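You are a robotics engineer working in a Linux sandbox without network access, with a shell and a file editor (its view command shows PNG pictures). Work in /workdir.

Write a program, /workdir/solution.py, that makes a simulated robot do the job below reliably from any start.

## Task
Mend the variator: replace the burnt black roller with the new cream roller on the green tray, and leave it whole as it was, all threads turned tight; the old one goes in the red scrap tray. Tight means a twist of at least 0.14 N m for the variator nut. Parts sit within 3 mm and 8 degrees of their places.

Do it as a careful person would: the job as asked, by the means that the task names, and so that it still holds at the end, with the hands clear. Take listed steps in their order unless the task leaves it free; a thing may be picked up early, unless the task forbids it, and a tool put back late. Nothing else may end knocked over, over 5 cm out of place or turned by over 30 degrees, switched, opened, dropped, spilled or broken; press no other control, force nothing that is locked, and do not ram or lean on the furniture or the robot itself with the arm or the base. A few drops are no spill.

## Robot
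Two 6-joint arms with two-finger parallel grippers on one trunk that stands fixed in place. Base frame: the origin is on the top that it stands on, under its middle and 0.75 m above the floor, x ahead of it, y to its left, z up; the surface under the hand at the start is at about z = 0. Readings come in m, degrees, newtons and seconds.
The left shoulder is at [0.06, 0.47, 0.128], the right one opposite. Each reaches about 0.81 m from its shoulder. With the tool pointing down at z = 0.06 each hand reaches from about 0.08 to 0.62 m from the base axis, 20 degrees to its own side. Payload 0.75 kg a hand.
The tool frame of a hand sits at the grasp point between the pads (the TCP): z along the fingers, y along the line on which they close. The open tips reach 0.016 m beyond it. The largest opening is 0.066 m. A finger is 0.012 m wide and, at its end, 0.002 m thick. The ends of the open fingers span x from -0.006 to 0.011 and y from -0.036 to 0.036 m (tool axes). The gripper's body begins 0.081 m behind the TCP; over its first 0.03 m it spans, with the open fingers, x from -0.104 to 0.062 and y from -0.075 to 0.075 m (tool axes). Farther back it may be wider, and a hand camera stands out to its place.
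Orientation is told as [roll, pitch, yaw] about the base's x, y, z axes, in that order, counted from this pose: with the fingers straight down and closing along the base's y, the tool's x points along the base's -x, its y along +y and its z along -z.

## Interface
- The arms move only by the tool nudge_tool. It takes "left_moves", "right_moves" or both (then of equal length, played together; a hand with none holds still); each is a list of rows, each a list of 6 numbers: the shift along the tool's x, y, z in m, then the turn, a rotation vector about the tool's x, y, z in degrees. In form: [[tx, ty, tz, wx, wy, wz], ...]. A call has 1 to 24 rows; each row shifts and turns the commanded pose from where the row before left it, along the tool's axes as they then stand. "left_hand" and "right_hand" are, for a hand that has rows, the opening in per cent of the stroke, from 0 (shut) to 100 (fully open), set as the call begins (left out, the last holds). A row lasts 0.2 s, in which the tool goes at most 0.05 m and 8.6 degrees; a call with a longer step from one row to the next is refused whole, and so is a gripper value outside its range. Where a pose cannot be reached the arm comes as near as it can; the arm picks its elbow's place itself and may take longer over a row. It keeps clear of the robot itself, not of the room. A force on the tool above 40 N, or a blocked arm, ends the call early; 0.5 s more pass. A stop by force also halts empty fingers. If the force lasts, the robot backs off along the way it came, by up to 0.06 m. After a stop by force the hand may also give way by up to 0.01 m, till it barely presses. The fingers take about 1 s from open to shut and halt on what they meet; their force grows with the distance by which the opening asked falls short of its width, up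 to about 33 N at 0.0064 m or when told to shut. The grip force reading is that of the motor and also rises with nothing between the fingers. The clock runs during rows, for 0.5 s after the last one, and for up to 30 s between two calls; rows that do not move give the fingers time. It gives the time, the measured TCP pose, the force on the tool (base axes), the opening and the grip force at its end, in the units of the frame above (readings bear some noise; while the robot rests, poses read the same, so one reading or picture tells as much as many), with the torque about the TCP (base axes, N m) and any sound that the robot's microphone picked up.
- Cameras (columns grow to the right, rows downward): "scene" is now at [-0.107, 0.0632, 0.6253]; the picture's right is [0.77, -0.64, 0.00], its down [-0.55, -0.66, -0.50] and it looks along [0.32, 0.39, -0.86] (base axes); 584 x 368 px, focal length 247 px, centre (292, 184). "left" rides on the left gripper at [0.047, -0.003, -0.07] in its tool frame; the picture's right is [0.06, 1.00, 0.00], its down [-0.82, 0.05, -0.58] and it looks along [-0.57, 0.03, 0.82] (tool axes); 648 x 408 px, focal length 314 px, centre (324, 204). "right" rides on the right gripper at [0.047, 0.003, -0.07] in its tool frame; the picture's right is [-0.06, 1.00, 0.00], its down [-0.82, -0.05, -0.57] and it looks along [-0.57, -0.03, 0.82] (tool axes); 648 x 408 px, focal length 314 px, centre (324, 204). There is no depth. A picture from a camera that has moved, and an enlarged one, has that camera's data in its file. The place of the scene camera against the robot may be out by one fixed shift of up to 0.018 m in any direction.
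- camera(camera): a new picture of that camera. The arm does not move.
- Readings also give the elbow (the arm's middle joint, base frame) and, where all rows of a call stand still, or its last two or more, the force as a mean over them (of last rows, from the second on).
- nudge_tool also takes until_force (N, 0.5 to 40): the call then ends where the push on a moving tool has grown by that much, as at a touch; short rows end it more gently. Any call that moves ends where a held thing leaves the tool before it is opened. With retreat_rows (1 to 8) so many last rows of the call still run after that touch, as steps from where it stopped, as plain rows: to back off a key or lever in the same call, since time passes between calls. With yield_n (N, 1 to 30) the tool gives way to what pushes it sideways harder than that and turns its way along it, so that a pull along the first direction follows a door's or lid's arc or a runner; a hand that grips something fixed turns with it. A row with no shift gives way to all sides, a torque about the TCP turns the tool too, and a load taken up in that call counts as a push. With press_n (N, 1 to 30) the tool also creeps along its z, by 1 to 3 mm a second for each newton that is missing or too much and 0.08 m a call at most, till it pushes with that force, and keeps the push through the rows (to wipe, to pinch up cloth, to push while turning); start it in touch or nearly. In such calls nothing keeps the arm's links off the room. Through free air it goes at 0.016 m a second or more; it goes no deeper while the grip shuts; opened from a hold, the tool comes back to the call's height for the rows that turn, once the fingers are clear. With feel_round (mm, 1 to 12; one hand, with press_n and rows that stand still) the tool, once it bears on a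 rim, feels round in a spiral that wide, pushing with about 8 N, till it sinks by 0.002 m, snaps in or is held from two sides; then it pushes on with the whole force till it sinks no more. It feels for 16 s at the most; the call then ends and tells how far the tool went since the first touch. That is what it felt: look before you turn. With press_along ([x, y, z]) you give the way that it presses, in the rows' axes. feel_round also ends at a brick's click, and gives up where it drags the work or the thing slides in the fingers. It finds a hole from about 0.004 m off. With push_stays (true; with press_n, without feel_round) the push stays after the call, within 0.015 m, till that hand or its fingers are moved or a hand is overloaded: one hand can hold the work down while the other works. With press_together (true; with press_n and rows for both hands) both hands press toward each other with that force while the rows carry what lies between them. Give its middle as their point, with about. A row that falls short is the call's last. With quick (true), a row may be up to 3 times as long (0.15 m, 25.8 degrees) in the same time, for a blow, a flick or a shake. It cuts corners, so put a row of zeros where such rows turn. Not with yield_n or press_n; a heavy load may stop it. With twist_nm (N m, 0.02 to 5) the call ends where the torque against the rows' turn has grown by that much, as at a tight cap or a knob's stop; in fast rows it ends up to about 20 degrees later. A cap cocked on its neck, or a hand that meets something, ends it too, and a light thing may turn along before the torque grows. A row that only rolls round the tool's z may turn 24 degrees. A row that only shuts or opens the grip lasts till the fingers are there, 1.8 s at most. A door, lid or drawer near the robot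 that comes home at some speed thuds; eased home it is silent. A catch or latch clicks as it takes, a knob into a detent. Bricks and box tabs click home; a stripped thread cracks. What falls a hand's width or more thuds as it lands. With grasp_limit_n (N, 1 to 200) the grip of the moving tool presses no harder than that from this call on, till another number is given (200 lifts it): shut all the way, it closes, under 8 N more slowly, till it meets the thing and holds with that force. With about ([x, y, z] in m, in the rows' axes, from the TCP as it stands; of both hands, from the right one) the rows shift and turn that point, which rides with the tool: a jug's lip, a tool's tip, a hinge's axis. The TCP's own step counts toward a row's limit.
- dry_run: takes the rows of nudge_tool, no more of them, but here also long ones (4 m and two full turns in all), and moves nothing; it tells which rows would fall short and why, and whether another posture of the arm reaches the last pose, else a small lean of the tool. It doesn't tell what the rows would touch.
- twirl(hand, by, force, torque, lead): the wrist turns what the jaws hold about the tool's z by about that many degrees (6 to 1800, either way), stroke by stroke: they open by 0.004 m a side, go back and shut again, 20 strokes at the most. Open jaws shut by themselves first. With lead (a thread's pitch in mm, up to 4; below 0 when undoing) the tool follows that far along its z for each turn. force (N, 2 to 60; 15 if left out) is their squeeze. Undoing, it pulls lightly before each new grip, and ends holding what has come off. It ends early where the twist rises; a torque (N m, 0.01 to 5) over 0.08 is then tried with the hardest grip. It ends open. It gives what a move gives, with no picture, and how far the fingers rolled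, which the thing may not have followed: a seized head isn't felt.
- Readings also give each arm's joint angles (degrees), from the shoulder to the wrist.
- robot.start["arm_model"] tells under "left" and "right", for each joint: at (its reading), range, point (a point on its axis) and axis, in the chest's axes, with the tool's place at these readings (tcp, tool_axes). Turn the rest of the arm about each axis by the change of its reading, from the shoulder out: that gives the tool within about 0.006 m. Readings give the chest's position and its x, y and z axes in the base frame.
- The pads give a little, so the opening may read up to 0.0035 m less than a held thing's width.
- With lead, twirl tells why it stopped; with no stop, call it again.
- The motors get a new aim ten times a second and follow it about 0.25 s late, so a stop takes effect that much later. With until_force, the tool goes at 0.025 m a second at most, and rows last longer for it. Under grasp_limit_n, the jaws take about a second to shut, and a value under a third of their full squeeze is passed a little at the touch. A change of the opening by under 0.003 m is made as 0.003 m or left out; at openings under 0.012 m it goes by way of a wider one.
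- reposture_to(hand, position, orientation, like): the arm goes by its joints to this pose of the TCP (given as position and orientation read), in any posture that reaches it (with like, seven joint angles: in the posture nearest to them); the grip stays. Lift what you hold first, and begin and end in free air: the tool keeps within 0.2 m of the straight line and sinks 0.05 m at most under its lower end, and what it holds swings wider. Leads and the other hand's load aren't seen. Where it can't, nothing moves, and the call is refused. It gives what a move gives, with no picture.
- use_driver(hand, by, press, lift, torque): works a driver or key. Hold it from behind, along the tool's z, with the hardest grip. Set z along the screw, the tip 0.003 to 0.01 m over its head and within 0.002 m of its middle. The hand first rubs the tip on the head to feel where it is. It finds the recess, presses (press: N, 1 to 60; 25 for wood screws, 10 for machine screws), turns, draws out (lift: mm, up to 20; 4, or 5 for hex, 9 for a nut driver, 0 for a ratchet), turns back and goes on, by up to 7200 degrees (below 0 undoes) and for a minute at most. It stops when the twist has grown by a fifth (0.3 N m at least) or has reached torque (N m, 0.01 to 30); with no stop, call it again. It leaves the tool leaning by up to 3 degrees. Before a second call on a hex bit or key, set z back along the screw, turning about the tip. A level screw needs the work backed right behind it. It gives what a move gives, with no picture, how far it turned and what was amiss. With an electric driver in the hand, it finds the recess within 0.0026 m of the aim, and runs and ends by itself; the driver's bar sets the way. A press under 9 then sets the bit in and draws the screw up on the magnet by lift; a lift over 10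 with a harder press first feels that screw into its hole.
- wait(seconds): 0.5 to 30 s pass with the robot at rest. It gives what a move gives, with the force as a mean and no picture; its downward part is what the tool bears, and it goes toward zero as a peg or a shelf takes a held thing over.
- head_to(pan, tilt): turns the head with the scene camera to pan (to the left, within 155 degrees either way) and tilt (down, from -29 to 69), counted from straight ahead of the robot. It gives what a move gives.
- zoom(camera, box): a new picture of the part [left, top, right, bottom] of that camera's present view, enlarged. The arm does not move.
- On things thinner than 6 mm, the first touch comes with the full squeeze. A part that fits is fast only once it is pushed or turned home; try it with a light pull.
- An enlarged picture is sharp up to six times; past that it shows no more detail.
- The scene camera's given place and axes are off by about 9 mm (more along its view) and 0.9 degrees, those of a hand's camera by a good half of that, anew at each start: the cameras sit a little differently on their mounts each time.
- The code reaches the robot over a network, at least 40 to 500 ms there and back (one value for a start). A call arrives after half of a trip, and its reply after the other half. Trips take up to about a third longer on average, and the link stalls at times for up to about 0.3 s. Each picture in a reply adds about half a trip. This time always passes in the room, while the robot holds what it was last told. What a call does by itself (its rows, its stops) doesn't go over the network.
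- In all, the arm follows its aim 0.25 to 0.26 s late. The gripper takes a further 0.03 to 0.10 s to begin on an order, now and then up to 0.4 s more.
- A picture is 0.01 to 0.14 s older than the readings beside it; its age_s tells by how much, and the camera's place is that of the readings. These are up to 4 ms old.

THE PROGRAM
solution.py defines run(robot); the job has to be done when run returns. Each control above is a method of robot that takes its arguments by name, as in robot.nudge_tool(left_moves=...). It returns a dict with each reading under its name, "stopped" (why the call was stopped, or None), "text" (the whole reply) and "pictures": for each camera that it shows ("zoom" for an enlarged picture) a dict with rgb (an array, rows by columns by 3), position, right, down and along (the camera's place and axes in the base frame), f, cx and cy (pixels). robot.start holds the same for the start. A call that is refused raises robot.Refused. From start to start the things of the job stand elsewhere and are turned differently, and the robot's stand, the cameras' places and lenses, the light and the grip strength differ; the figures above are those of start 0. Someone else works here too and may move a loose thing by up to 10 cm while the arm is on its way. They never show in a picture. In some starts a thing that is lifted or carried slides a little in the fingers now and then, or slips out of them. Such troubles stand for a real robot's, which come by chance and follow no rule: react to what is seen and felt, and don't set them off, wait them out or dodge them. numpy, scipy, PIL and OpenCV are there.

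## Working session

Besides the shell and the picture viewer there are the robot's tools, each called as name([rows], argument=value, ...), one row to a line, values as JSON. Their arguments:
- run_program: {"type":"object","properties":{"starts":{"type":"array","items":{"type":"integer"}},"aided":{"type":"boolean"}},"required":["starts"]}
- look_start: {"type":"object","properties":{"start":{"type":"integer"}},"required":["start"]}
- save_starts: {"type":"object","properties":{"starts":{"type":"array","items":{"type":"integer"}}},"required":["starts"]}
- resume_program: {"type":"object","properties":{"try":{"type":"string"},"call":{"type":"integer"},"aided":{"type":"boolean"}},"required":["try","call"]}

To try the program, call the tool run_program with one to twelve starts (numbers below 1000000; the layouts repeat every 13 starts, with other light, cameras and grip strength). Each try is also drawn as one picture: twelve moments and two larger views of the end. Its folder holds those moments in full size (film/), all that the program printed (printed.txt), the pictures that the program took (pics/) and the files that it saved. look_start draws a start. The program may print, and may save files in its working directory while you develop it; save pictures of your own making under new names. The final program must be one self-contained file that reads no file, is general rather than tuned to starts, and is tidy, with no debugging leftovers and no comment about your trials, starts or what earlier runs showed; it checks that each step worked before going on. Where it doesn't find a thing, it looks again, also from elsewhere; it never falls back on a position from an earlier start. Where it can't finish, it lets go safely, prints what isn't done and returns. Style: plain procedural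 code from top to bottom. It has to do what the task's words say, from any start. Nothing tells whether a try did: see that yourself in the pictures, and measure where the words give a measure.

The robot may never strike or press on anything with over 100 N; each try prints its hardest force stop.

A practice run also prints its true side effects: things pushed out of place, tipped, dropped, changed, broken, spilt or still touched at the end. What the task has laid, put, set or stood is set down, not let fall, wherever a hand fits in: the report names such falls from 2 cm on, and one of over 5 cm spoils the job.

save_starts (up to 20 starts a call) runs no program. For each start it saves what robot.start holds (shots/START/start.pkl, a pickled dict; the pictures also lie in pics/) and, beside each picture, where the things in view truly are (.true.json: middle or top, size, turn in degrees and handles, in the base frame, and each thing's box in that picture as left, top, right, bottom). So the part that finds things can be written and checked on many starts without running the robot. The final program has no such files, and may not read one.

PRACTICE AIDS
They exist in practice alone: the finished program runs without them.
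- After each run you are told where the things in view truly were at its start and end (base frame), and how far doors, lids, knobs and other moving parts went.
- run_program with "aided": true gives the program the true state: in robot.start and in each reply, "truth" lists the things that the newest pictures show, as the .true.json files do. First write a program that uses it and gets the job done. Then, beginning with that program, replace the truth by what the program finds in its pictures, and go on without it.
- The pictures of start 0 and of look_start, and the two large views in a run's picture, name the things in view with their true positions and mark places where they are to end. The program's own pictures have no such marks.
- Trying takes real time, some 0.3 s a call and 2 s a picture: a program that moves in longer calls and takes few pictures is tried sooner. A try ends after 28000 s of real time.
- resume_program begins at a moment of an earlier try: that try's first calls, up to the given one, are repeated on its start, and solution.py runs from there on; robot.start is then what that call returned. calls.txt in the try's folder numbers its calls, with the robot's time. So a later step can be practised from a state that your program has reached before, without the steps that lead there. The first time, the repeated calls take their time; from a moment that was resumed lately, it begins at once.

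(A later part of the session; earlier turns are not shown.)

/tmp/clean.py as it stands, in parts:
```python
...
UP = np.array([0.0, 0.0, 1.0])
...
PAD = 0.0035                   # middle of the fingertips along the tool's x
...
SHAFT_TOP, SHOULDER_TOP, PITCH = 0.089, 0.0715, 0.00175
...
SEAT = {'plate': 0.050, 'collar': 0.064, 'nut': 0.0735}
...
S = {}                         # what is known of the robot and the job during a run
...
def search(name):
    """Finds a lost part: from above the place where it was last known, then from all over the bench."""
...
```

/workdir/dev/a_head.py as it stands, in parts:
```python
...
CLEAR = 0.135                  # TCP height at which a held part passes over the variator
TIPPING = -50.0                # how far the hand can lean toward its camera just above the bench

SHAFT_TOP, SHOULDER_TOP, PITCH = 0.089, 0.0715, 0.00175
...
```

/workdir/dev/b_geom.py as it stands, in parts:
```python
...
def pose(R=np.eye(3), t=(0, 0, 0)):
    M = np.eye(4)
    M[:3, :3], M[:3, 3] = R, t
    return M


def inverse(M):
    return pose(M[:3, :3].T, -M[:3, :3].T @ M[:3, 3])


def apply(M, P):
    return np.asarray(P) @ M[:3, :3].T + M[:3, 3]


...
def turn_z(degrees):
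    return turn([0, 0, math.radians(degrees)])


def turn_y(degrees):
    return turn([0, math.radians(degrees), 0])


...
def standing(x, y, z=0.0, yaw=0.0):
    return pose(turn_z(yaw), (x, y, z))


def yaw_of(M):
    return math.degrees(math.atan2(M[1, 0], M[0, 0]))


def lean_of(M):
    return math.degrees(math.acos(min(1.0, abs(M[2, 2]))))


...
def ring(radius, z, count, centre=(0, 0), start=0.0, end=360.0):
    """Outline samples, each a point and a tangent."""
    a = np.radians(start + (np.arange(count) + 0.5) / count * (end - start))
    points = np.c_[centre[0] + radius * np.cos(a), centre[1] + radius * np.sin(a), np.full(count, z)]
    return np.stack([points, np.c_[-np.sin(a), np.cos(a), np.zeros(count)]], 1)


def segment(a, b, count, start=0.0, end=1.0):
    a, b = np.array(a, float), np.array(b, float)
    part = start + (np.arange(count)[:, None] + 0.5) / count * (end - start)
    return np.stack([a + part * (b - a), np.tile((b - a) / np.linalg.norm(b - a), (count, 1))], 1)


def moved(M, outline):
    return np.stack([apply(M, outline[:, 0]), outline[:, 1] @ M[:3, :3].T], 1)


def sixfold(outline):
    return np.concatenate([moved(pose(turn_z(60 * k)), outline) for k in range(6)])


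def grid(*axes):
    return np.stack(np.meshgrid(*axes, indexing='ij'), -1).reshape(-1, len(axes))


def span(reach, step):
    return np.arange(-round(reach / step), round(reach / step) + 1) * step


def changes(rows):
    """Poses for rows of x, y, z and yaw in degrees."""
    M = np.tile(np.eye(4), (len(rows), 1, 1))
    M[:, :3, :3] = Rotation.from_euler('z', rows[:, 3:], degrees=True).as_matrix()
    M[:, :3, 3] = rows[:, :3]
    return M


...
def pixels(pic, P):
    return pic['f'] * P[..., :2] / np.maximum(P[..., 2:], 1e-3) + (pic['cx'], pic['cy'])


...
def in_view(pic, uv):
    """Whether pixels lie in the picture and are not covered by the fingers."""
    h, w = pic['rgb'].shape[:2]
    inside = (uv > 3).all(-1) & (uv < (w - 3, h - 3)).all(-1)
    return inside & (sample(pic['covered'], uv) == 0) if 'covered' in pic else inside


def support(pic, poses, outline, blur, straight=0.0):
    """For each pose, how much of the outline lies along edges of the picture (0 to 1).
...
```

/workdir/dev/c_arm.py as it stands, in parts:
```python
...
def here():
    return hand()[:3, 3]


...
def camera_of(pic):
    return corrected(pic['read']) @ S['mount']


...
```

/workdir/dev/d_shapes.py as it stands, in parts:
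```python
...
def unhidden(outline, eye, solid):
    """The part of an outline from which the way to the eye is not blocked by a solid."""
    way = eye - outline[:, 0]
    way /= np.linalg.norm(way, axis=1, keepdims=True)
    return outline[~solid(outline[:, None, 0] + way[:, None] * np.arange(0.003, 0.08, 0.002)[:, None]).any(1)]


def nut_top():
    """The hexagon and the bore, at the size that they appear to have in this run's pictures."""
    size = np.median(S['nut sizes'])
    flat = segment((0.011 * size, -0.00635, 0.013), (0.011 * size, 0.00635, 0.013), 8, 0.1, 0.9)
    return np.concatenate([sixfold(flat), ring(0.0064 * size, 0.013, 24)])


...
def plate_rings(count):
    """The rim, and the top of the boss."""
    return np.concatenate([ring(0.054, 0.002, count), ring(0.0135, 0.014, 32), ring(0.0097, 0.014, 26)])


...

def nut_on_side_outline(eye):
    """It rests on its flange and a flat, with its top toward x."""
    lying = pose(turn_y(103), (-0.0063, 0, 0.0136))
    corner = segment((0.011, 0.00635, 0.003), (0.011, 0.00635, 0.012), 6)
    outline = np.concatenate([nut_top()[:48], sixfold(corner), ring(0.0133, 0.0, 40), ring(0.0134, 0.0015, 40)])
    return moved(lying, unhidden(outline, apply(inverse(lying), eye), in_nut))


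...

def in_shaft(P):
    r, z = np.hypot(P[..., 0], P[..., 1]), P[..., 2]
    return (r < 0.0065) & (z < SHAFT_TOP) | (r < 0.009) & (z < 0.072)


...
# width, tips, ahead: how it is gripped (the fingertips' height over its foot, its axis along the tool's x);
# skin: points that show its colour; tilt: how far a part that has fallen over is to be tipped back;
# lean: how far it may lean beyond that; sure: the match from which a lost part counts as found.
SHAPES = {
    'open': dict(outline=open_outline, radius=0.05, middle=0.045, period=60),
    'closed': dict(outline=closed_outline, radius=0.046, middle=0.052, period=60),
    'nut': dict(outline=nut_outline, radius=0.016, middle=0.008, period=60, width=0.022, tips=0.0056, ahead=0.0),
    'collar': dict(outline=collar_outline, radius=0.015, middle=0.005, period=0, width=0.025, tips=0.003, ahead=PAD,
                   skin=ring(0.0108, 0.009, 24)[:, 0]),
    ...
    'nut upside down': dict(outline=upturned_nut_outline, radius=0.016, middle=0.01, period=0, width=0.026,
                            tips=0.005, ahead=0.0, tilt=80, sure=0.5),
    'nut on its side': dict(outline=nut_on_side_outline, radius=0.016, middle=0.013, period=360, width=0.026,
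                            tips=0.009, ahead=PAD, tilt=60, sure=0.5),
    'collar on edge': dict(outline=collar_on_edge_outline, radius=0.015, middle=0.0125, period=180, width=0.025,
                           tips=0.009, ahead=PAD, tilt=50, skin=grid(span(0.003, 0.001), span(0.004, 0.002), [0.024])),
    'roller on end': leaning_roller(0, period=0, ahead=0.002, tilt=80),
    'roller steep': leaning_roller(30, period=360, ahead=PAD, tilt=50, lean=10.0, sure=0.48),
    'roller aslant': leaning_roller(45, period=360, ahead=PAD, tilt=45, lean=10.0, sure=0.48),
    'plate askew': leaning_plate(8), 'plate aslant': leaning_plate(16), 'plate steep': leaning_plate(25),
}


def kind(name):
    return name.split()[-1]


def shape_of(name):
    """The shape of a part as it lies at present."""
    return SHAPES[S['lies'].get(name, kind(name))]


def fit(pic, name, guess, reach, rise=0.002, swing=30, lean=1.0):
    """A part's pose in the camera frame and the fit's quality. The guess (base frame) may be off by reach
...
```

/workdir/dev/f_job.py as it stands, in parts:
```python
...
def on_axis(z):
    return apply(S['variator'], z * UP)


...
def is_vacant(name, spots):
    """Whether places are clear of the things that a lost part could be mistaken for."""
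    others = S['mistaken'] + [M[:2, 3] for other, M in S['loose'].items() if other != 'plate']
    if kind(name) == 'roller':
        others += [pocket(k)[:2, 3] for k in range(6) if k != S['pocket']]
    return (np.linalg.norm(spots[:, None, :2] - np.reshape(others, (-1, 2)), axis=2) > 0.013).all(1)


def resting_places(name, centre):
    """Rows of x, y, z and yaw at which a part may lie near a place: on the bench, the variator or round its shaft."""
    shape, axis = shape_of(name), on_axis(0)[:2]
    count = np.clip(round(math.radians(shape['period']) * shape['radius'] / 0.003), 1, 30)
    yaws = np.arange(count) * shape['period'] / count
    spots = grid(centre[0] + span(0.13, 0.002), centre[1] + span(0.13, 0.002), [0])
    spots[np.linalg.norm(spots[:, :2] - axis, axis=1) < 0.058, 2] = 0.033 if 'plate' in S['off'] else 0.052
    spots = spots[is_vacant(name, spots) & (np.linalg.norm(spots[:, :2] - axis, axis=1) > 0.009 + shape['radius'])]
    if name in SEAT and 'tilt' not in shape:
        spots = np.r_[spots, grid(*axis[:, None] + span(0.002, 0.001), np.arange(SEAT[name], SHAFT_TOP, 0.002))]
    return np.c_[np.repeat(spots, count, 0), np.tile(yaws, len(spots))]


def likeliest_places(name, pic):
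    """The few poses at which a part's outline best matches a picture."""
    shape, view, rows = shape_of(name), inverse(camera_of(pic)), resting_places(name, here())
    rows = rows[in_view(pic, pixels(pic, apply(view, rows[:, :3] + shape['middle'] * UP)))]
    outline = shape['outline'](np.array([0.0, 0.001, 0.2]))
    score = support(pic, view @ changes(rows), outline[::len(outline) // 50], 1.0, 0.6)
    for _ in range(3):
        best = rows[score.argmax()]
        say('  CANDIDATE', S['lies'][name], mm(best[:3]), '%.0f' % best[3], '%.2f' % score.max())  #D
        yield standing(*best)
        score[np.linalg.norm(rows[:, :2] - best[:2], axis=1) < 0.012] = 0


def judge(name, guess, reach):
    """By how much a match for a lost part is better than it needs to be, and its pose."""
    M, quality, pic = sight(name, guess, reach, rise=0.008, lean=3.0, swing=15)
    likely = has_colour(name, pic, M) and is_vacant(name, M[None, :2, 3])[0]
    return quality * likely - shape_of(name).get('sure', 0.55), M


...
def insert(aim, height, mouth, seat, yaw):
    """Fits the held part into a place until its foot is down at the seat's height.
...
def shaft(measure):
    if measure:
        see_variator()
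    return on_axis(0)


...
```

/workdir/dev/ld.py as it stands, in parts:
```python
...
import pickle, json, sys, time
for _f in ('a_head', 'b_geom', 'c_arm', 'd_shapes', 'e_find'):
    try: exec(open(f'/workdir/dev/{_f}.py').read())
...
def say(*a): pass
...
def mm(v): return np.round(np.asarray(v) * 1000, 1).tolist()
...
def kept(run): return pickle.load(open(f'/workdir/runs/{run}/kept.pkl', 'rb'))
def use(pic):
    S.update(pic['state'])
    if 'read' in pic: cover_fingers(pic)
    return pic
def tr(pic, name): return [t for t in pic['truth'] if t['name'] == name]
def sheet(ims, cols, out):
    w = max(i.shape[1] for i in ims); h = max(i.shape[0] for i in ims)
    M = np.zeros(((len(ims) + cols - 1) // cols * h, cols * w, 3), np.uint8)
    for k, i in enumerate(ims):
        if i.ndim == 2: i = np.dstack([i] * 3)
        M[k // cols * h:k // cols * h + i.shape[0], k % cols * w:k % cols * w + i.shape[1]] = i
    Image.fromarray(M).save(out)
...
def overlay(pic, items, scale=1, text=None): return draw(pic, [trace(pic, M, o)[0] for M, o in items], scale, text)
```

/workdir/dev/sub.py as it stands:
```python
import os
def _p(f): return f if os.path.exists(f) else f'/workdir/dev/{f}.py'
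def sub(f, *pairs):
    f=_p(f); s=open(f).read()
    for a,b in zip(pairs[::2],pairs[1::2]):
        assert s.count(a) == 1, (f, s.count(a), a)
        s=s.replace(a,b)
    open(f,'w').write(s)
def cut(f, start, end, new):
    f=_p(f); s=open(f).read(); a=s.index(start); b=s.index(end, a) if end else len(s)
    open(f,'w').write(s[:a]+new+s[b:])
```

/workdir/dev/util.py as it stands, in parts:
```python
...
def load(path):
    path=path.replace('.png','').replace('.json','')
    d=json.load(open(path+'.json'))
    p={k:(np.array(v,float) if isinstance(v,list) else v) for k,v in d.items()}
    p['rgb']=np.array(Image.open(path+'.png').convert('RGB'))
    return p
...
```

```bash
cd /workdir && python - <<'E'
import re,glob
for d in sorted(glob.glob('runs/0[2-4]*')):
    try: L=open(d+'/log.txt').read().split('\n')
    except FileNotFoundError: continue
    lastdrop=-99; mv=[]
    for i,(a,b) in enumerate(zip(L,L[1:])):
        if a.startswith('  #'): mv.append(a)
        if a.startswith('DROP'): lastdrop=len(mv)
        if a.startswith('TROUBLE') and 'slipped' in a and len(mv)-lastdrop>2:
            k='ramp plate' if 'plate slipped' in a else 'nut' if 'nut slipped' in a else 'burnt black roller' if 'old' in a else 'collar' if 'collar' in a else 'cream roller'
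            T=lambda s: float(re.search(r't=([\d.]+)',s)[1]); W=lambda s: float(re.search(r' w ([-\d.e]+) ([-\d.]+)',s)[2])
            j=len(mv)-2
            while j>0 and W(mv[j-1])>20: j-=1
            print(d[5:], a[8:40], re.findall(k+r' (\[[^;]*);',b)[-1:], 'from', re.findall(r'at (\[[^]]*\])',mv[-2])[0],'to',re.findall(r'at (\[[^]]*\])',mv[-1])[0],'t %.1f-%.1f'%(T(mv[-2])-T(mv[j]),T(mv[-1])-T(mv[j])))
E
```

```text
021_start11 put on the ramp plate the plate  ['[137.0, 189.0, 7.0] -130.0 0'] from [136.8, 182.5, 35.5] to [136.3, 184.8, 30.8] t 0.0-0.9
025_start7 put on the ramp plate the plate  ['[300.0, 348.0, 75.0] -83.0 14'] from [304.3, 343.6, 100.1] to [304.4, 343.9, 98.2] t 9.8-10.7
026_start7 put on the ramp plate the plate  ['[300.0, 346.0, 57.0] -80.0 0'] from [303.6, 343.3, 98.0] to [303.6, 343.3, 97.9] t 12.3-13.2
028_start17 take off the ramp plate the plat ['[253.0, 335.0, 57.0] -41.0 0'] from [252.8, 334.9, 117.1] to [251.7, 335.5, 113.5] t 3.2-4.2
029_start25 take off the ramp plate the plat ['[253.0, 420.0, 14.0] -29.0 8'] from [249.0, 393.1, 132.0] to [248.0, 393.6, 129.8] t 6.7-7.9
029_start27 screw on the nut the nut slipped ['[214.0, 229.0, 7.0] -35.0 0'] from [215.4, 221.4, 124.7] to [214.7, 222.1, 119.6] t 3.9-5.0
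029_start31 take off the nut the nut slipped ['[83.0, 255.0, 7.0] -95.0 180'] from [101.2, 270.1, 132.6] to [100.7, 270.8, 131.3] t 14.2-15.4
034_start34 put the burnt roller in the scra ['[293.0, 399.0, 10.0] 171.0 90'] from [271.2, 363.1, 64.7] to [269.8, 363.7, 62.2] t 21.7-22.7
034_start41 screw on the nut the nut slipped ['[207.0, 263.0, 7.0] 26.0 0'] from [216.4, 253.8, 90.6] to [215.4, 254.6, 86.4] t 4.8-5.7
034_start42 put on the ramp plate the plate  ['[242.0, 366.0, 7.0] -64.0 0'] from [218.4, 338.2, 99.1] to [217.4, 339.2, 96.6] t 3.9-4.8
034_start44 put on the ramp plate the plate  ['[236.0, 424.0, 14.0] -51.0 8'] from [220.4, 309.2, 129.2] to [219.8, 309.8, 126.3] t 5.0-5.8
038_start54 put on the ramp plate the plate  ['[78.0, 280.0, 7.0] -133.0 0'] from [86.6, 278.8, 39.5] to [86.6, 280.3, 37.4] t 1.6-2.4
038_start60 put on the ramp plate the plate  ['[271.0, 289.0, 7.0] -54.0 0'] from [276.3, 287.3, 40.2] to [273.9, 288.8, 35.0] t 2.0-3.1
039_start57 take off the collar the collar s ['[224.0, 309.0, 69.0] -55.0 0'] from [218.8, 307.0, 101.1] to [218.7, 307.3, 101.0] t 2.2-3.1
041_start63 take off the collar the collar s ['[203.0, 303.0, 69.0] -108.0 0'] from [200.9, 302.1, 112.2] to [200.1, 302.8, 109.3] t 2.1-3.0
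041_start63 take off the ramp plate the plat ['[261.0, 415.0, 7.0] -87.0 0'] from [268.9, 417.2, 94.3] to [267.2, 417.5, 91.6] t 5.9-6.8
042_start75 take off the ramp plate the plat ['[180.0, 317.0, 57.0] -80.0 0'] from [179.8, 318.0, 109.8] to [179.2, 318.4, 107.8] t 2.5-3.4
042_start75 take off the ramp plate the plat ['[180.0, 318.0, 57.0] -94.0 0'] from [179.8, 317.2, 117.0] to [179.6, 317.5, 115.2] t 3.0-3.9
042_start81 screw on the nut the nut slipped ['[57.0, 199.0, 7.0] -57.0 0'] from [59.9, 206.6, 44.2] to [59.8, 207.8, 40.5] t 2.3-3.5
```

```bash
cd /workdir && dev/L 045_start87 170 'FOUND nut nut upside down .67.5,204.6\|FOUND nut nut upside down .67.5, 204.6' 'MARK take off the nut!1' | grep -v PIC | cut -c1-200 | head -14; dev/L 045_start93 170 'FOUND nut' 'MARK take off the nut!1' | grep -v PIC | cut -c1-200 | head -22;  dev/L 045_start88 170 'FOUND nut' 'MARK take off the nut!1' | grep -v PIC | cut -c1-200 | head -18; grep -B1 -E "FIT nut" runs/045_start85/log.txt | awk '/PIC/{p=$2} /FIT/{print p, $0}' | tail -3; grep -B1 -E "FIT nut" runs/045_start90/log.txt | awk '/PIC/{p=$2} /FIT/{print p, $0}' | tail -4;  grep -B1 -E "FIT nut" runs/045_start87/log.txt | awk '/PIC/{p=$2} /FIT/{print p, $0}' | tail -4
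```

```text
FOUND nut nut upside down [67.5,204.6,-0.5] y-0 margin 0.14
TRUTH pulley [283.0,322.0,45.0] -55.0 0; cream roller [231.0,112.0,14.0] -166.0 90; ramp plate [283.0,322.0,57.0] -55.0 0; spacer collar [283.0,322.0,69.0] -55.0 0; nut [
#164 t=261.6 at [67.2,206.2,76.3] sl [0.3,-1.6,-1.3] y-178.4/-0.3 l0.3 F [-0.1,-1.0,1.1] Tz 0.04 w 0.0382 0.0
FIT nut [66.2,204.5,0.0] off [-1.3,-0.2,0.6] y-0.0 l0.8 q 0.60
#166 t=263.9 at [58.1,209.0,34.2] sl [0.3,-4.8,2.7] y-178.6/-0.3 l29.3 F [-0.4,1.4,0.6] Tz -0.02 w 0.0382 0.1
FIT nut [66.0,196.3,1.5] off [-0.3,-8.0,1.5] y-0.0 l0.0 q 0.15
TROUBLE take off the nut the nut is not where it was
TRUTH pulley [283.0,322.0,45.0] -55.0 0; cream roller [231.0,112.0,14.0] -166.0 90; ramp plate [283.0,322.0,57.0] -55.0 0; spacer collar [283.0,322.0,69.0] -55.0 0; nut [
MARK take off the nut!1 169
FOUND nut nut upside down [195.0,260.2,0.8] y-0 margin 0.14
TRUTH pulley [290.0,280.0,45.0] -89.0 0; cream roller [208.0,126.0,14.0] -155.0 90; ramp plate [290.0,280.0,57.0] -89.0 0; spacer collar [290.0,280.0,69.0] -89.0 0; nut [
#122 t=180.6 at [194.4,261.8,76.2] sl [0.6,-1.6,-1.2] y-147.2/-0.1 l0.3 F [0.6,0.1,1.3] Tz -0.01 w 0.038 0.0
FIT nut [194.3,259.7,0.4] off [-0.7,-0.4,-0.4] y-0.1 l0.6 q 0.59
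#124 t=182.7 at [185.9,259.9,35.8] sl [1.6,-4.4,1.5] y-147.4/0.1 l29.8 F [0.8,0.8,0.2] Tz -0.01 w 0.038 0.0
FIT nut [197.9,254.6,2.7] off [3.6,-5.3,2.3] y-0.1 l0.2 q 0.53
#126 t=184.0 at [190.5,256.4,31.1] sl [-0.1,-3.7,-0.9] y-147.4/-0.1 l30.6 F [0.2,1.8,7.5] Tz 0.04 w 0.0382 0.9
TROUBLE take off the nut the fingers met something above the nut
TRUTH pulley [290.0,280.0,45.0] -89.0 0; cream roller [208.0,126.0,14.0] -155.0 90; ramp plate [290.0,280.0,57.0] -89.0 0; spacer collar [290.0,280.0,69.0] -89.0 0; nut [
MARK take off the nut!1 128
FOUND nut nut upside down [214.6,248.6,1.3] y-0 margin 0.13
TRUTH pulley [180.0,317.0,45.0] -77.0 0; cream roller [208.0,111.0,14.0] -165.0 90; ramp plate [180.0,317.0,57.0] -77.0 0; spacer collar [180.0,317.0,69.0] -77.0 0; nut [
#124 t=206.4 at [213.3,250.1,74.4] sl [1.3,-1.5,0.6] y-100.1/-0.2 l0.4 F [0.3,0.9,1.8] Tz -0.02 w 0.0379 0.0
FIT nut [214.6,248.9,0.3] off [-0.1,0.2,-0.9] y-0.0 l0.3 q 0.56
#126 t=208.8 at [211.6,238.8,48.5] sl [1.5,2.1,-11.3] y-100.1/-2.2 l29.2 F [-2.2,2.0,12.0] Tz -0.07 w 0.0381 0.0
FIT nut [214.4,248.3,1.2] off [-0.2,-0.5,0.9] y-0.0 l0.1 q 0.59
#128 t=210.8 at [212.0,241.1,24.8] sl [2.0,0.9,-1.8] y-100.1/-0.4 l30.1 F [-0.4,-2.0,7.2] Tz 0.06 w 0.0381 0.3
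TROUBLE take off the nut the fingers met something above the nut
TRUTH pulley [180.0,317.0,45.0] -77.0 0; cream roller [208.0,111.0,14.0] -165.0 90; ramp plate [180.0,317.0,57.0] -76.0 0; spacer collar [180.0,317.0,69.0] -76.0 0; nut [
MARK take off the nut!1 130
162   FIT nut [210.7, 319.1, 1.0] off [-0.4, 0.1, -0.1] yaw -0.0 lean 2.6 q 0.65
163   FIT nut [210.5, 317.4, 2.5] off [-0.0, -1.2, 1.4] yaw -0.0 lean 0.1 q 0.68
164   FIT nut [211.4, 309.6, -0.3] off [0.9, -7.8, -2.8] yaw -0.0 lean 0.0 q 0.14
101   FIT nut [102.0, 308.4, -4.3] off [-2.4, -1.9, -4.3] yaw 89.5 lean 1.9 q 0.28
102   FIT nut [205.1, 343.5, 51.8] off [0.2, 2.2, 2.1] yaw 90.1 lean 1.5 q 0.57
103   FIT nut [205.8, 343.8, 51.7] off [0.7, 0.6, -0.1] yaw 90.4 lean 1.2 q 0.52
104   FIT nut [206.6, 344.0, 51.6] off [0.8, 0.5, -0.1] yaw 90.5 lean 0.8 q 0.39
106   FIT nut [-36.3, 217.8, -2.7] off [-0.5, -0.4, -2.7] yaw -2.5 lean 0.8 q 0.17
107   FIT nut [68.9, 198.5, 3.4] off [0.8, 0.1, 3.2] yaw -0.0 lean 0.2 q 0.74
108   FIT nut [67.3, 198.6, 1.7] off [-1.6, 0.0, -1.7] yaw -0.0 lean 0.2 q 0.71
109   FIT nut [66.0, 189.1, 6.9] off [-1.3, -9.4, 5.2] yaw -0.0 lean 0.2 q 0.68
```

```bash
cd /workdir && cat > dev/t23.py <<'E'
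exec(open('/workdir/dev/ld.py').read())
S['nut sizes']=[0.987]; ims=[]
for run,pics in (('045_start85',(163,164)),('045_start87',(108,109)),('045_start90',(103,104))):
    K=kept(run); F=pickle.load(open(f'/workdir/runs/{run}/fits.pkl','rb'))
    for f in F:
        if f['pic'] in pics:
            p=use(K[f['pic']]); sh=SHAPES[f['way']]; G=inverse(camera_of(p))@f['guess']
            ims.append(overlay(p,[(M,sh['outline'](inverse(M)[:3,3])) for M in (f['M'],G)],0.65,'%s %d %.2f'%(run[-2:],f['pic'],f['q'])))
sheet(ims,2,'/tmp/s.png')
E
python dev/t23.py
```

```text
(no output)
```

View /tmp/s.png

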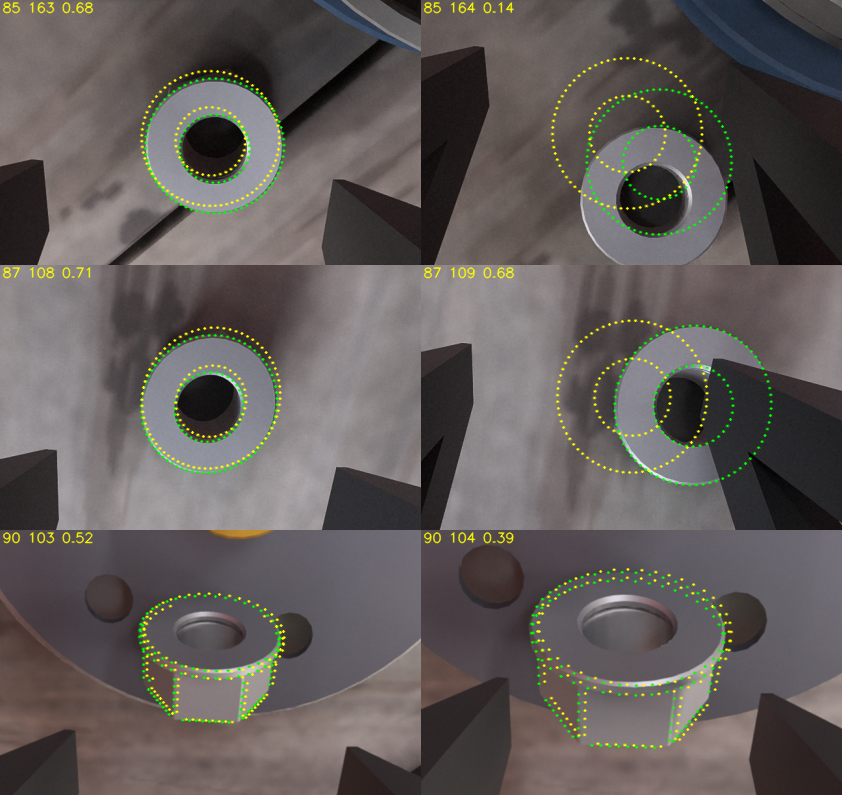

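```bash
cd /workdir && python - <<'E'
import sys; sys.path.insert(0,'dev')
from sub import *
cut('d_shapes', "def nut_on_side_outline(eye):", "def in_shaft(P):", '''def fallen_nut(angle, phase):
    """The shape of the nut when it rests on its flange and a flat or a corner, with its top toward x."""
    lying = pose(turn_y(angle) @ turn_z(phase), (-0.0063, 0, 0.0136))
    corner = segment((0.011, 0.00635, 0.003), (0.011, 0.00635, 0.012), 6)
    flange = np.concatenate([ring(0.0133, 0.0, 40), ring(0.0134, 0.0015, 40), ring(0.0067, 0.0, 24)])

    def outline(eye):
        edges = np.concatenate([nut_top(), sixfold(corner), flange])
        return moved(lying, unhidden(edges, apply(inverse(lying), eye), in_nut))

    return dict(outline=outline, radius=0.016, middle=0.013, period=360, width=0.026, tips=0.009, ahead=PAD,
                pitch=10, tilt=50, lean=3.0, sure=0.48)


def leaning_plate(angle):
    """The shape of the plate when one side of it is propped up; it faces toward x."""
    tilt, rise = min(angle, 25), 0.054 * math.sin(math.radians(angle))
    tips = turn_y(angle) @ UP * (0.005 + 0.006 * math.sin(math.radians(tilt)))
    outline = moved(pose(turn_y(angle), (-tips[0], 0, rise)), plate_rings(90))
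    return dict(outline=lambda eye: outline, radius=0.05, middle=rise + 0.009, period=360, width=0.028,
                tips=rise + tips[2], ahead=PAD, pitch=angle - tilt, tilt=tilt, lean=4.0, sure=0.5)


''')
sub('d_shapes', """# skin: points that show its colour; tilt: how far a part that has fallen over is to be tipped back;
# lean: how far it may lean beyond that; sure: the match from which a lost part counts as found.
""", """# skin: points that show its colour; lean: how far it may lean; sure: the match from which a lost part is found;
# pitch, tilt: to set a fallen part right, the hand leans one way to grip it and the other way to put it down.
""", """tips=0.005, ahead=0.0, tilt=80, sure=0.5),
    'nut on its side': dict(outline=nut_on_side_outline, radius=0.016, middle=0.013, period=360, width=0.026,
                            tips=0.009, ahead=PAD, tilt=60, sure=0.5),
""", """tips=0.005, ahead=0.0, pitch=30, tilt=50, sure=0.5),
    'nut on its side': fallen_nut(103, 0), 'nut on a corner': fallen_nut(94, 30),
""", "ahead=0.002, tilt=80)", "ahead=0.002, pitch=30, tilt=50)",
"""'plate steep': leaning_plate(25),
""", """'plate steep': leaning_plate(25),
    'plate steeper': leaning_plate(34), 'plate steepest': leaning_plate(43),
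""")
sub('a_head', """TIPPING = -50.0                # how far the hand can lean toward its camera just above the bench
""", "")
cut('f_job', "def resting_places(name, centre):", "def judge(", '''def resting_places(name, centre):
    """Rows of x, y, z and yaw at which a part may lie near a place: on the bench, the variator or its shaft."""
    shape, axis, step = shape_of(name), on_axis(0)[:2], 0.003 if name == 'plate' else 0.002
    count = np.clip(round(math.radians(shape['period']) * shape['radius'] / 0.003), 1, 30)
    yaws = np.arange(count) * shape['period'] / count
    spots = grid(centre[0] + span(0.13, step), centre[1] + span(0.13, step), [0])
    spots[np.linalg.norm(spots[:, :2] - axis, axis=1) < 0.058, 2] = 0.033 if 'plate' in S['off'] else 0.052
    spots = spots[is_vacant(name, spots) & (np.linalg.norm(spots[:, :2] - axis, axis=1) > 0.009 + shape['radius'])]
    if name in SEAT and 'tilt' not in shape:
        spots = np.r_[spots, grid(*axis[:, None] + span(0.002, 0.001), np.arange(SEAT[name], SHAFT_TOP, 0.002))]
    elif name == 'plate':
        perches = grid(span(0.06, step), span(0.06, step), np.arange(0.055, 0.105, 0.007) - shape['middle'])
        spots = np.r_[spots, perches[np.linalg.norm(perches[:, :2], axis=1) < 0.06] + (*axis, 0)]
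    return np.c_[np.repeat(spots, count, 0), np.tile(yaws, len(spots))]


def likeliest_places(name, pic):
    """The few poses at which a part's outline best matches a picture."""
    shape, view, rows = shape_of(name), inverse(camera_of(pic)), resting_places(name, here())
    rows = rows[in_view(pic, pixels(pic, apply(view, rows[:, :3] + shape['middle'] * UP)))]
    outline = shape['outline'](np.array([0.0, 0.001, 0.2]))
    score = support(pic, view @ changes(rows), outline[::len(outline) // 50], 1.7 if name == 'plate' else 1.0, 0.6)
    for _ in range(3):
        best = rows[score.argmax()]
        say('  CANDIDATE', S['lies'][name], mm(best[:3]), '%.0f' % best[3], '%.2f' % score.max())  #D
        yield standing(*best)
        score[np.linalg.norm(rows[:, :2] - best[:2], axis=1) < 0.012] = 0


''')
E
cat > dev/t24.py <<'E'
# offline: the first wide pictures of a search -> candidates -> fit in the same wide picture
exec(open('/workdir/dev/ld.py').read()); exec(open('/workdir/dev/f_job.py').read())
def parts(*a): pass
for arg in sys.argv[1:]:
    run,mk,name,n=arg.split(':'); n=int(n)
    call,st=pickle.load(open(f'/workdir/runs/{run}/marks.pkl','rb'))[mk]
    K=[p for p in kept(run) if p['call']>call and 'read' in p and abs(p['f']-st['lens']['f'])<1e-6]
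    for pic in K[:n]:
        S.clear(); S.update(st); use(pic); S['read']=pic['read']; t0=time.time(); out=[]
        key={'plate':'ramp plate','nut':'variator nut','collar':'spacer collar'}[name]
        for way in SHAPES:
            if way.startswith(kind(name)):
                S['lies'][name]=way
                for k,g in enumerate(likeliest_places(name,pic)):
                    M,q=fit(pic,name,g,0.005,0.008,15,3.0); W=camera_of(pic)@M
                    out.append((q-0.04*max(lean_of(W)-max(3,shape_of(name).get('lean',0)),0),way,k,mm(apply(W,shape_of(name)['middle']*UP)),round(yaw_of(W)),round(lean_of(W),1)))
        print(run,pic['index'],'hand',mm(here()),'%.0fs'%(time.time()-t0),[(mm(t['centre']),t['tilt']) for t in tr(pic,key)])
        for o in sorted(out,reverse=True)[:3]: print('    %.2f'%o[0],*o[1:])
E
grep -h "^MARK.*plate" runs/045_start{86,89,92,94}/log.txt | grep -E '!0|!1 ' | tr '\n' ';'; ls runs/045_start89
(python dev/t24.py "045_start86:take off the ramp plate!0:plate:2" "045_start92:put on the ramp plate!0:plate:2" > /tmp/a.txt &
python dev/t24.py "045_start94:put on the ramp plate!1:plate:2" "045_start94:take off the ramp plate!0:plate:2" "045_start92:take off the ramp plate!0:plate:1" > /tmp/b.txt; wait); cat /tmp/a.txt /tmp/b.txt
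```

```text
MARK take off the ramp plate!0 168;MARK take off the ramp plate!1 382;MARK take off the ramp plate!0 221;MARK take off the ramp plate!1 302;MARK take off the ramp plate!0 167;MARK take off the ramp plate!1 219;MARK put on the ramp plate!0 338;MARK put on the ramp plate!1 551;MARK take off the ramp plate!0 159;MARK take off the ramp plate!1 197;MARK put on the ramp plate!0 323;MARK put on the ramp plate!1 365;calls.txt
film
film.png
log.txt
pics
printed.txt
solution.py
045_start86 33 hand [138.3, 317.1, 173.8] 26s [([137.0, 311.0, 72.0], 14)]
    0.79 plate aslant 0 [142.0, 313.6, 75.5] 117 2.6
    0.68 plate askew 0 [141.9, 313.6, 75.3] 131 5.6
    0.57 plate steep 1 [154.4, 310.6, 75.9] 0 1.6
045_start86 46 hand [138.2, 316.4, 176.2] 27s [([137.0, 311.0, 72.0], 14)]
    0.74 plate aslant 0 [141.7, 313.9, 75.5] 123 2.5
    0.66 plate askew 0 [141.2, 313.9, 76.4] 105 5.0
    0.43 plate askew 1 [145.0, 313.3, 75.2] 53 4.8
045_start92 105 hand [301.2, 316.1, 170.2] 30s [([304.0, 312.0, 72.0], 13)]
    0.62 plate aslant 1 [304.2, 313.6, 74.0] 109 3.3
    0.59 plate askew 0 [304.2, 313.8, 73.9] 120 4.7
    0.50 plate steep 0 [313.0, 315.4, 73.3] 37 1.1
045_start92 118 hand [302.2, 315.8, 173.9] 31s [([304.0, 312.0, 72.0], 13)]
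    0.64 plate aslant 0 [303.6, 314.0, 74.3] 98 5.2
    0.61 plate askew 0 [303.8, 314.3, 74.0] 132 5.2
    0.60 plate askew 1 [303.8, 314.3, 74.0] 133 5.2
045_start94 101 hand [155.1, 284.8, 172.4] 27s [([144.0, 291.0, 83.0], 43)]
    0.72 plate steepest 1 [142.5, 297.3, 85.8] 121 0.6
    0.65 plate steepest 0 [143.3, 297.0, 87.4] 121 0.7
    0.45 plate steeper 1 [142.9, 297.2, 85.6] 120 8.5
045_start94 114 hand [155.8, 283.3, 175.6] 26s [([144.0, 291.0, 83.0], 43)]
    0.79 plate steepest 0 [142.3, 297.5, 86.4] 123 1.3
    0.51 plate steeper 0 [141.8, 297.3, 86.8] 120 6.9
    0.38 plate steep 0 [257.2, 299.0, 29.2] -35 2.2
045_start94 25 hand [239.7, 409.8, 173.2] 31s [([218.0, 362.0, 28.0], 24)]
    0.79 plate steep 0 [213.5, 360.2, 31.8] 59 1.2
    0.59 plate steeper 0 [216.5, 361.8, 33.8] 42 2.5
    0.55 plate askew 0 [158.1, 292.8, 61.9] 108 3.2
045_start94 43 hand [245.3, 408.0, 62.7] 10s [([250.0, 402.0, 7.0], 0)]
    0.77 plate 0 [248.6, 409.3, -0.8] 36 2.0
    0.42 plate steep 2 [252.7, 306.5, 36.5] -68 0.8
    0.39 plate askew 1 [235.1, 409.1, 10.0] -163 0.8
045_start92 34 hand [115.7, 226.8, 170.8] 13s [([187.0, 250.0, 15.0], 9)]
    0.30 plate steepest 1 [119.9, 148.0, 53.8] -89 2.3
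    0.28 plate steepest 2 [82.7, 331.6, 50.8] 78 1.0
    0.27 plate steepest 0 [96.3, 334.2, 50.1] 73 0.9
```

```bash
cd /workdir && ls dev dev/old dev/old/v42 && wc -l dev/*.py solution.py && cat dev/a_head.py
```

```text
dev:
L
a_head.py
b_geom.py
c_arm.py
core.py
d_shapes.py
data4.pkl
dbg.py
drift.py
e1.py
e2.py
e3.py
e4.py
e5.py
e_find.py
f_job.py
final.sh
fing.pkl
h_run.py
i_final.py
kin.py
kin2.py
ld.py
lib0.py
mk.py
mk.sh
mont.py
off.py
old
showfit.py
stand.py
sub.py
t1.py
t10.py
t11.py
t12.py
t13.py
t14.py
t15.py
t16.py
t17.py
t18.py
t19.py
t2.py
t20.py
t21.py
t22.py
t23.py
t24.py
t3.py
t4.py
t5.py
t6.py
t7.py
t8.py
t9.py
tro.py
util.py
vis.py
x0.py
x1.py
x10.py
x11.py
x2.py
x3.py
x4.py
x5.py
x6.py
x7.py
x8.py
x9.py
z_dev.py

dev/old:
a_head.py
b_geom.py
c_arm.py
core.py
d_shapes.py
d_shapes_v35.py
dbg.py
drift.py
e1.py
e2.py
e3.py
e4.py
e5.py
e_find.py
f_job.py
f_job_021.py
final44.py
h_run.py
kin.py
ld.py
lib0.py
mk.py
mont.py
off.py
sub.py
t1.py
t10.py
t11.py
t2.py
t3.py
t4.py
t5.py
t6.py
t7.py
t8.py
t9.py
util.py
v29
v34
v37
v42
vis.py
x0.py
x1.py
x2.py
x3.py
x4.py
x5.py
x6.py
x7.py
x8.py
z_dev.py

dev/old/v42:
a_head.py
b_geom.py
c_arm.py
d_shapes.py
e_find.py
f_job.py
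h_run.py
i_final.py
    38 dev/a_head.py
   205 dev/b_geom.py
   287 dev/c_arm.py
   446 dev/core.py
   217 dev/d_shapes.py
    67 dev/dbg.py
     9 dev/drift.py
    30 dev/e1.py
    18 dev/e2.py
    23 dev/e3.py
    26 dev/e4.py
    39 dev/e5.py
    50 dev/e_find.py
   676 dev/f_job.py
    85 dev/h_run.py
     9 dev/i_final.py
    41 dev/kin.py
    42 dev/kin2.py
    34 dev/ld.py
    62 dev/lib0.py
    10 dev/mk.py
    15 dev/mont.py
    39 dev/off.py
    10 dev/showfit.py
    13 dev/stand.py
    11 dev/sub.py
    19 dev/t1.py
    28 dev/t10.py
    27 dev/t11.py
    21 dev/t12.py
    33 dev/t13.py
    16 dev/t14.py
    20 dev/t15.py
    12 dev/t16.py
    25 dev/t17.py
    17 dev/t18.py
    20 dev/t19.py
    63 dev/t2.py
    20 dev/t20.py
    13 dev/t21.py
    17 dev/t22.py
     9 dev/t23.py
    18 dev/t24.py
    60 dev/t3.py
    14 dev/t4.py
    18 dev/t5.py
    40 dev/t6.py
    19 dev/t7.py
    20 dev/t8.py
    13 dev/t9.py
    14 dev/tro.py
    18 dev/util.py
    82 dev/vis.py
    26 dev/x0.py
    55 dev/x1.py
    29 dev/x10.py
    13 dev/x11.py
    25 dev/x2.py
    44 dev/x3.py
    27 dev/x4.py
    23 dev/x5.py
    19 dev/x6.py
    29 dev/x7.py
    14 dev/x8.py
    38 dev/x9.py
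    22 dev/z_dev.py
  1536 solution.py
  5078 total
"""Mends the variator with the left arm: nut, collar and ramp plate come off, the burnt roller is
exchanged for the new one, and the stack goes back on and is screwed tight."""
import math

import cv2
import numpy as np
from scipy.spatial.transform import Rotation

# ---------------------------------------------------------------- sizes (m)

SHOULDER = np.array([0.06, 0.47])
POINT_DOWN = np.diag([-1.0, 1.0, -1.0])
UP = np.array([0.0, 0.0, 1.0])
TIP = 0.016                    # fingertips beyond the TCP
PAD = 0.0035                   # middle of the fingertips along the tool's x
STROKE = 0.066
# Corners of a finger's outline in the tool frame, y counted from its inner face.
FINGER = np.array([[0.00854, 0.00016, 0.01599], [-0.00144, -0.00016, 0.01506],
                   [0.01527, 0.01747, -0.02003], [-0.02376, 0.00610, -0.04492]])
TOUCH = 5.0                    # upward force (N) that is more than the joints' friction
CLEAR = 0.135                  # TCP height at which a held part passes over the variator

SHAFT_TOP, SHOULDER_TOP, PITCH = 0.089, 0.0715, 0.00175
NUT_FREE = 0.0842              # height of the nut's foot at which it leaves the thread
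TIGHT = 0.26                   # twist (N m) read at the wrist, friction included
POCKET_RING, POCKET_FLOOR, WALL_TOP = 0.036, 0.030, 0.040
SEAT = {'plate': 0.050, 'collar': 0.064, 'nut': 0.0735}
TRAY_FLOOR, CHAMFER = 0.004, 0.0008
BACK = 0.42                    # x beyond which tall clutter stands on the bench
FRONT = np.array([0.03, 0.19])   # near here the hand has room to lean out toward the bench's front edge
BENCH_MIDDLE, BENCH_REACH = np.array([0.25, 0.25, 0.0]), 0.28     # the part of the bench that is searched

S = {}                         # what is known of the robot and the job during a run


class Trouble(Exception):
    """A step did not work."""
```

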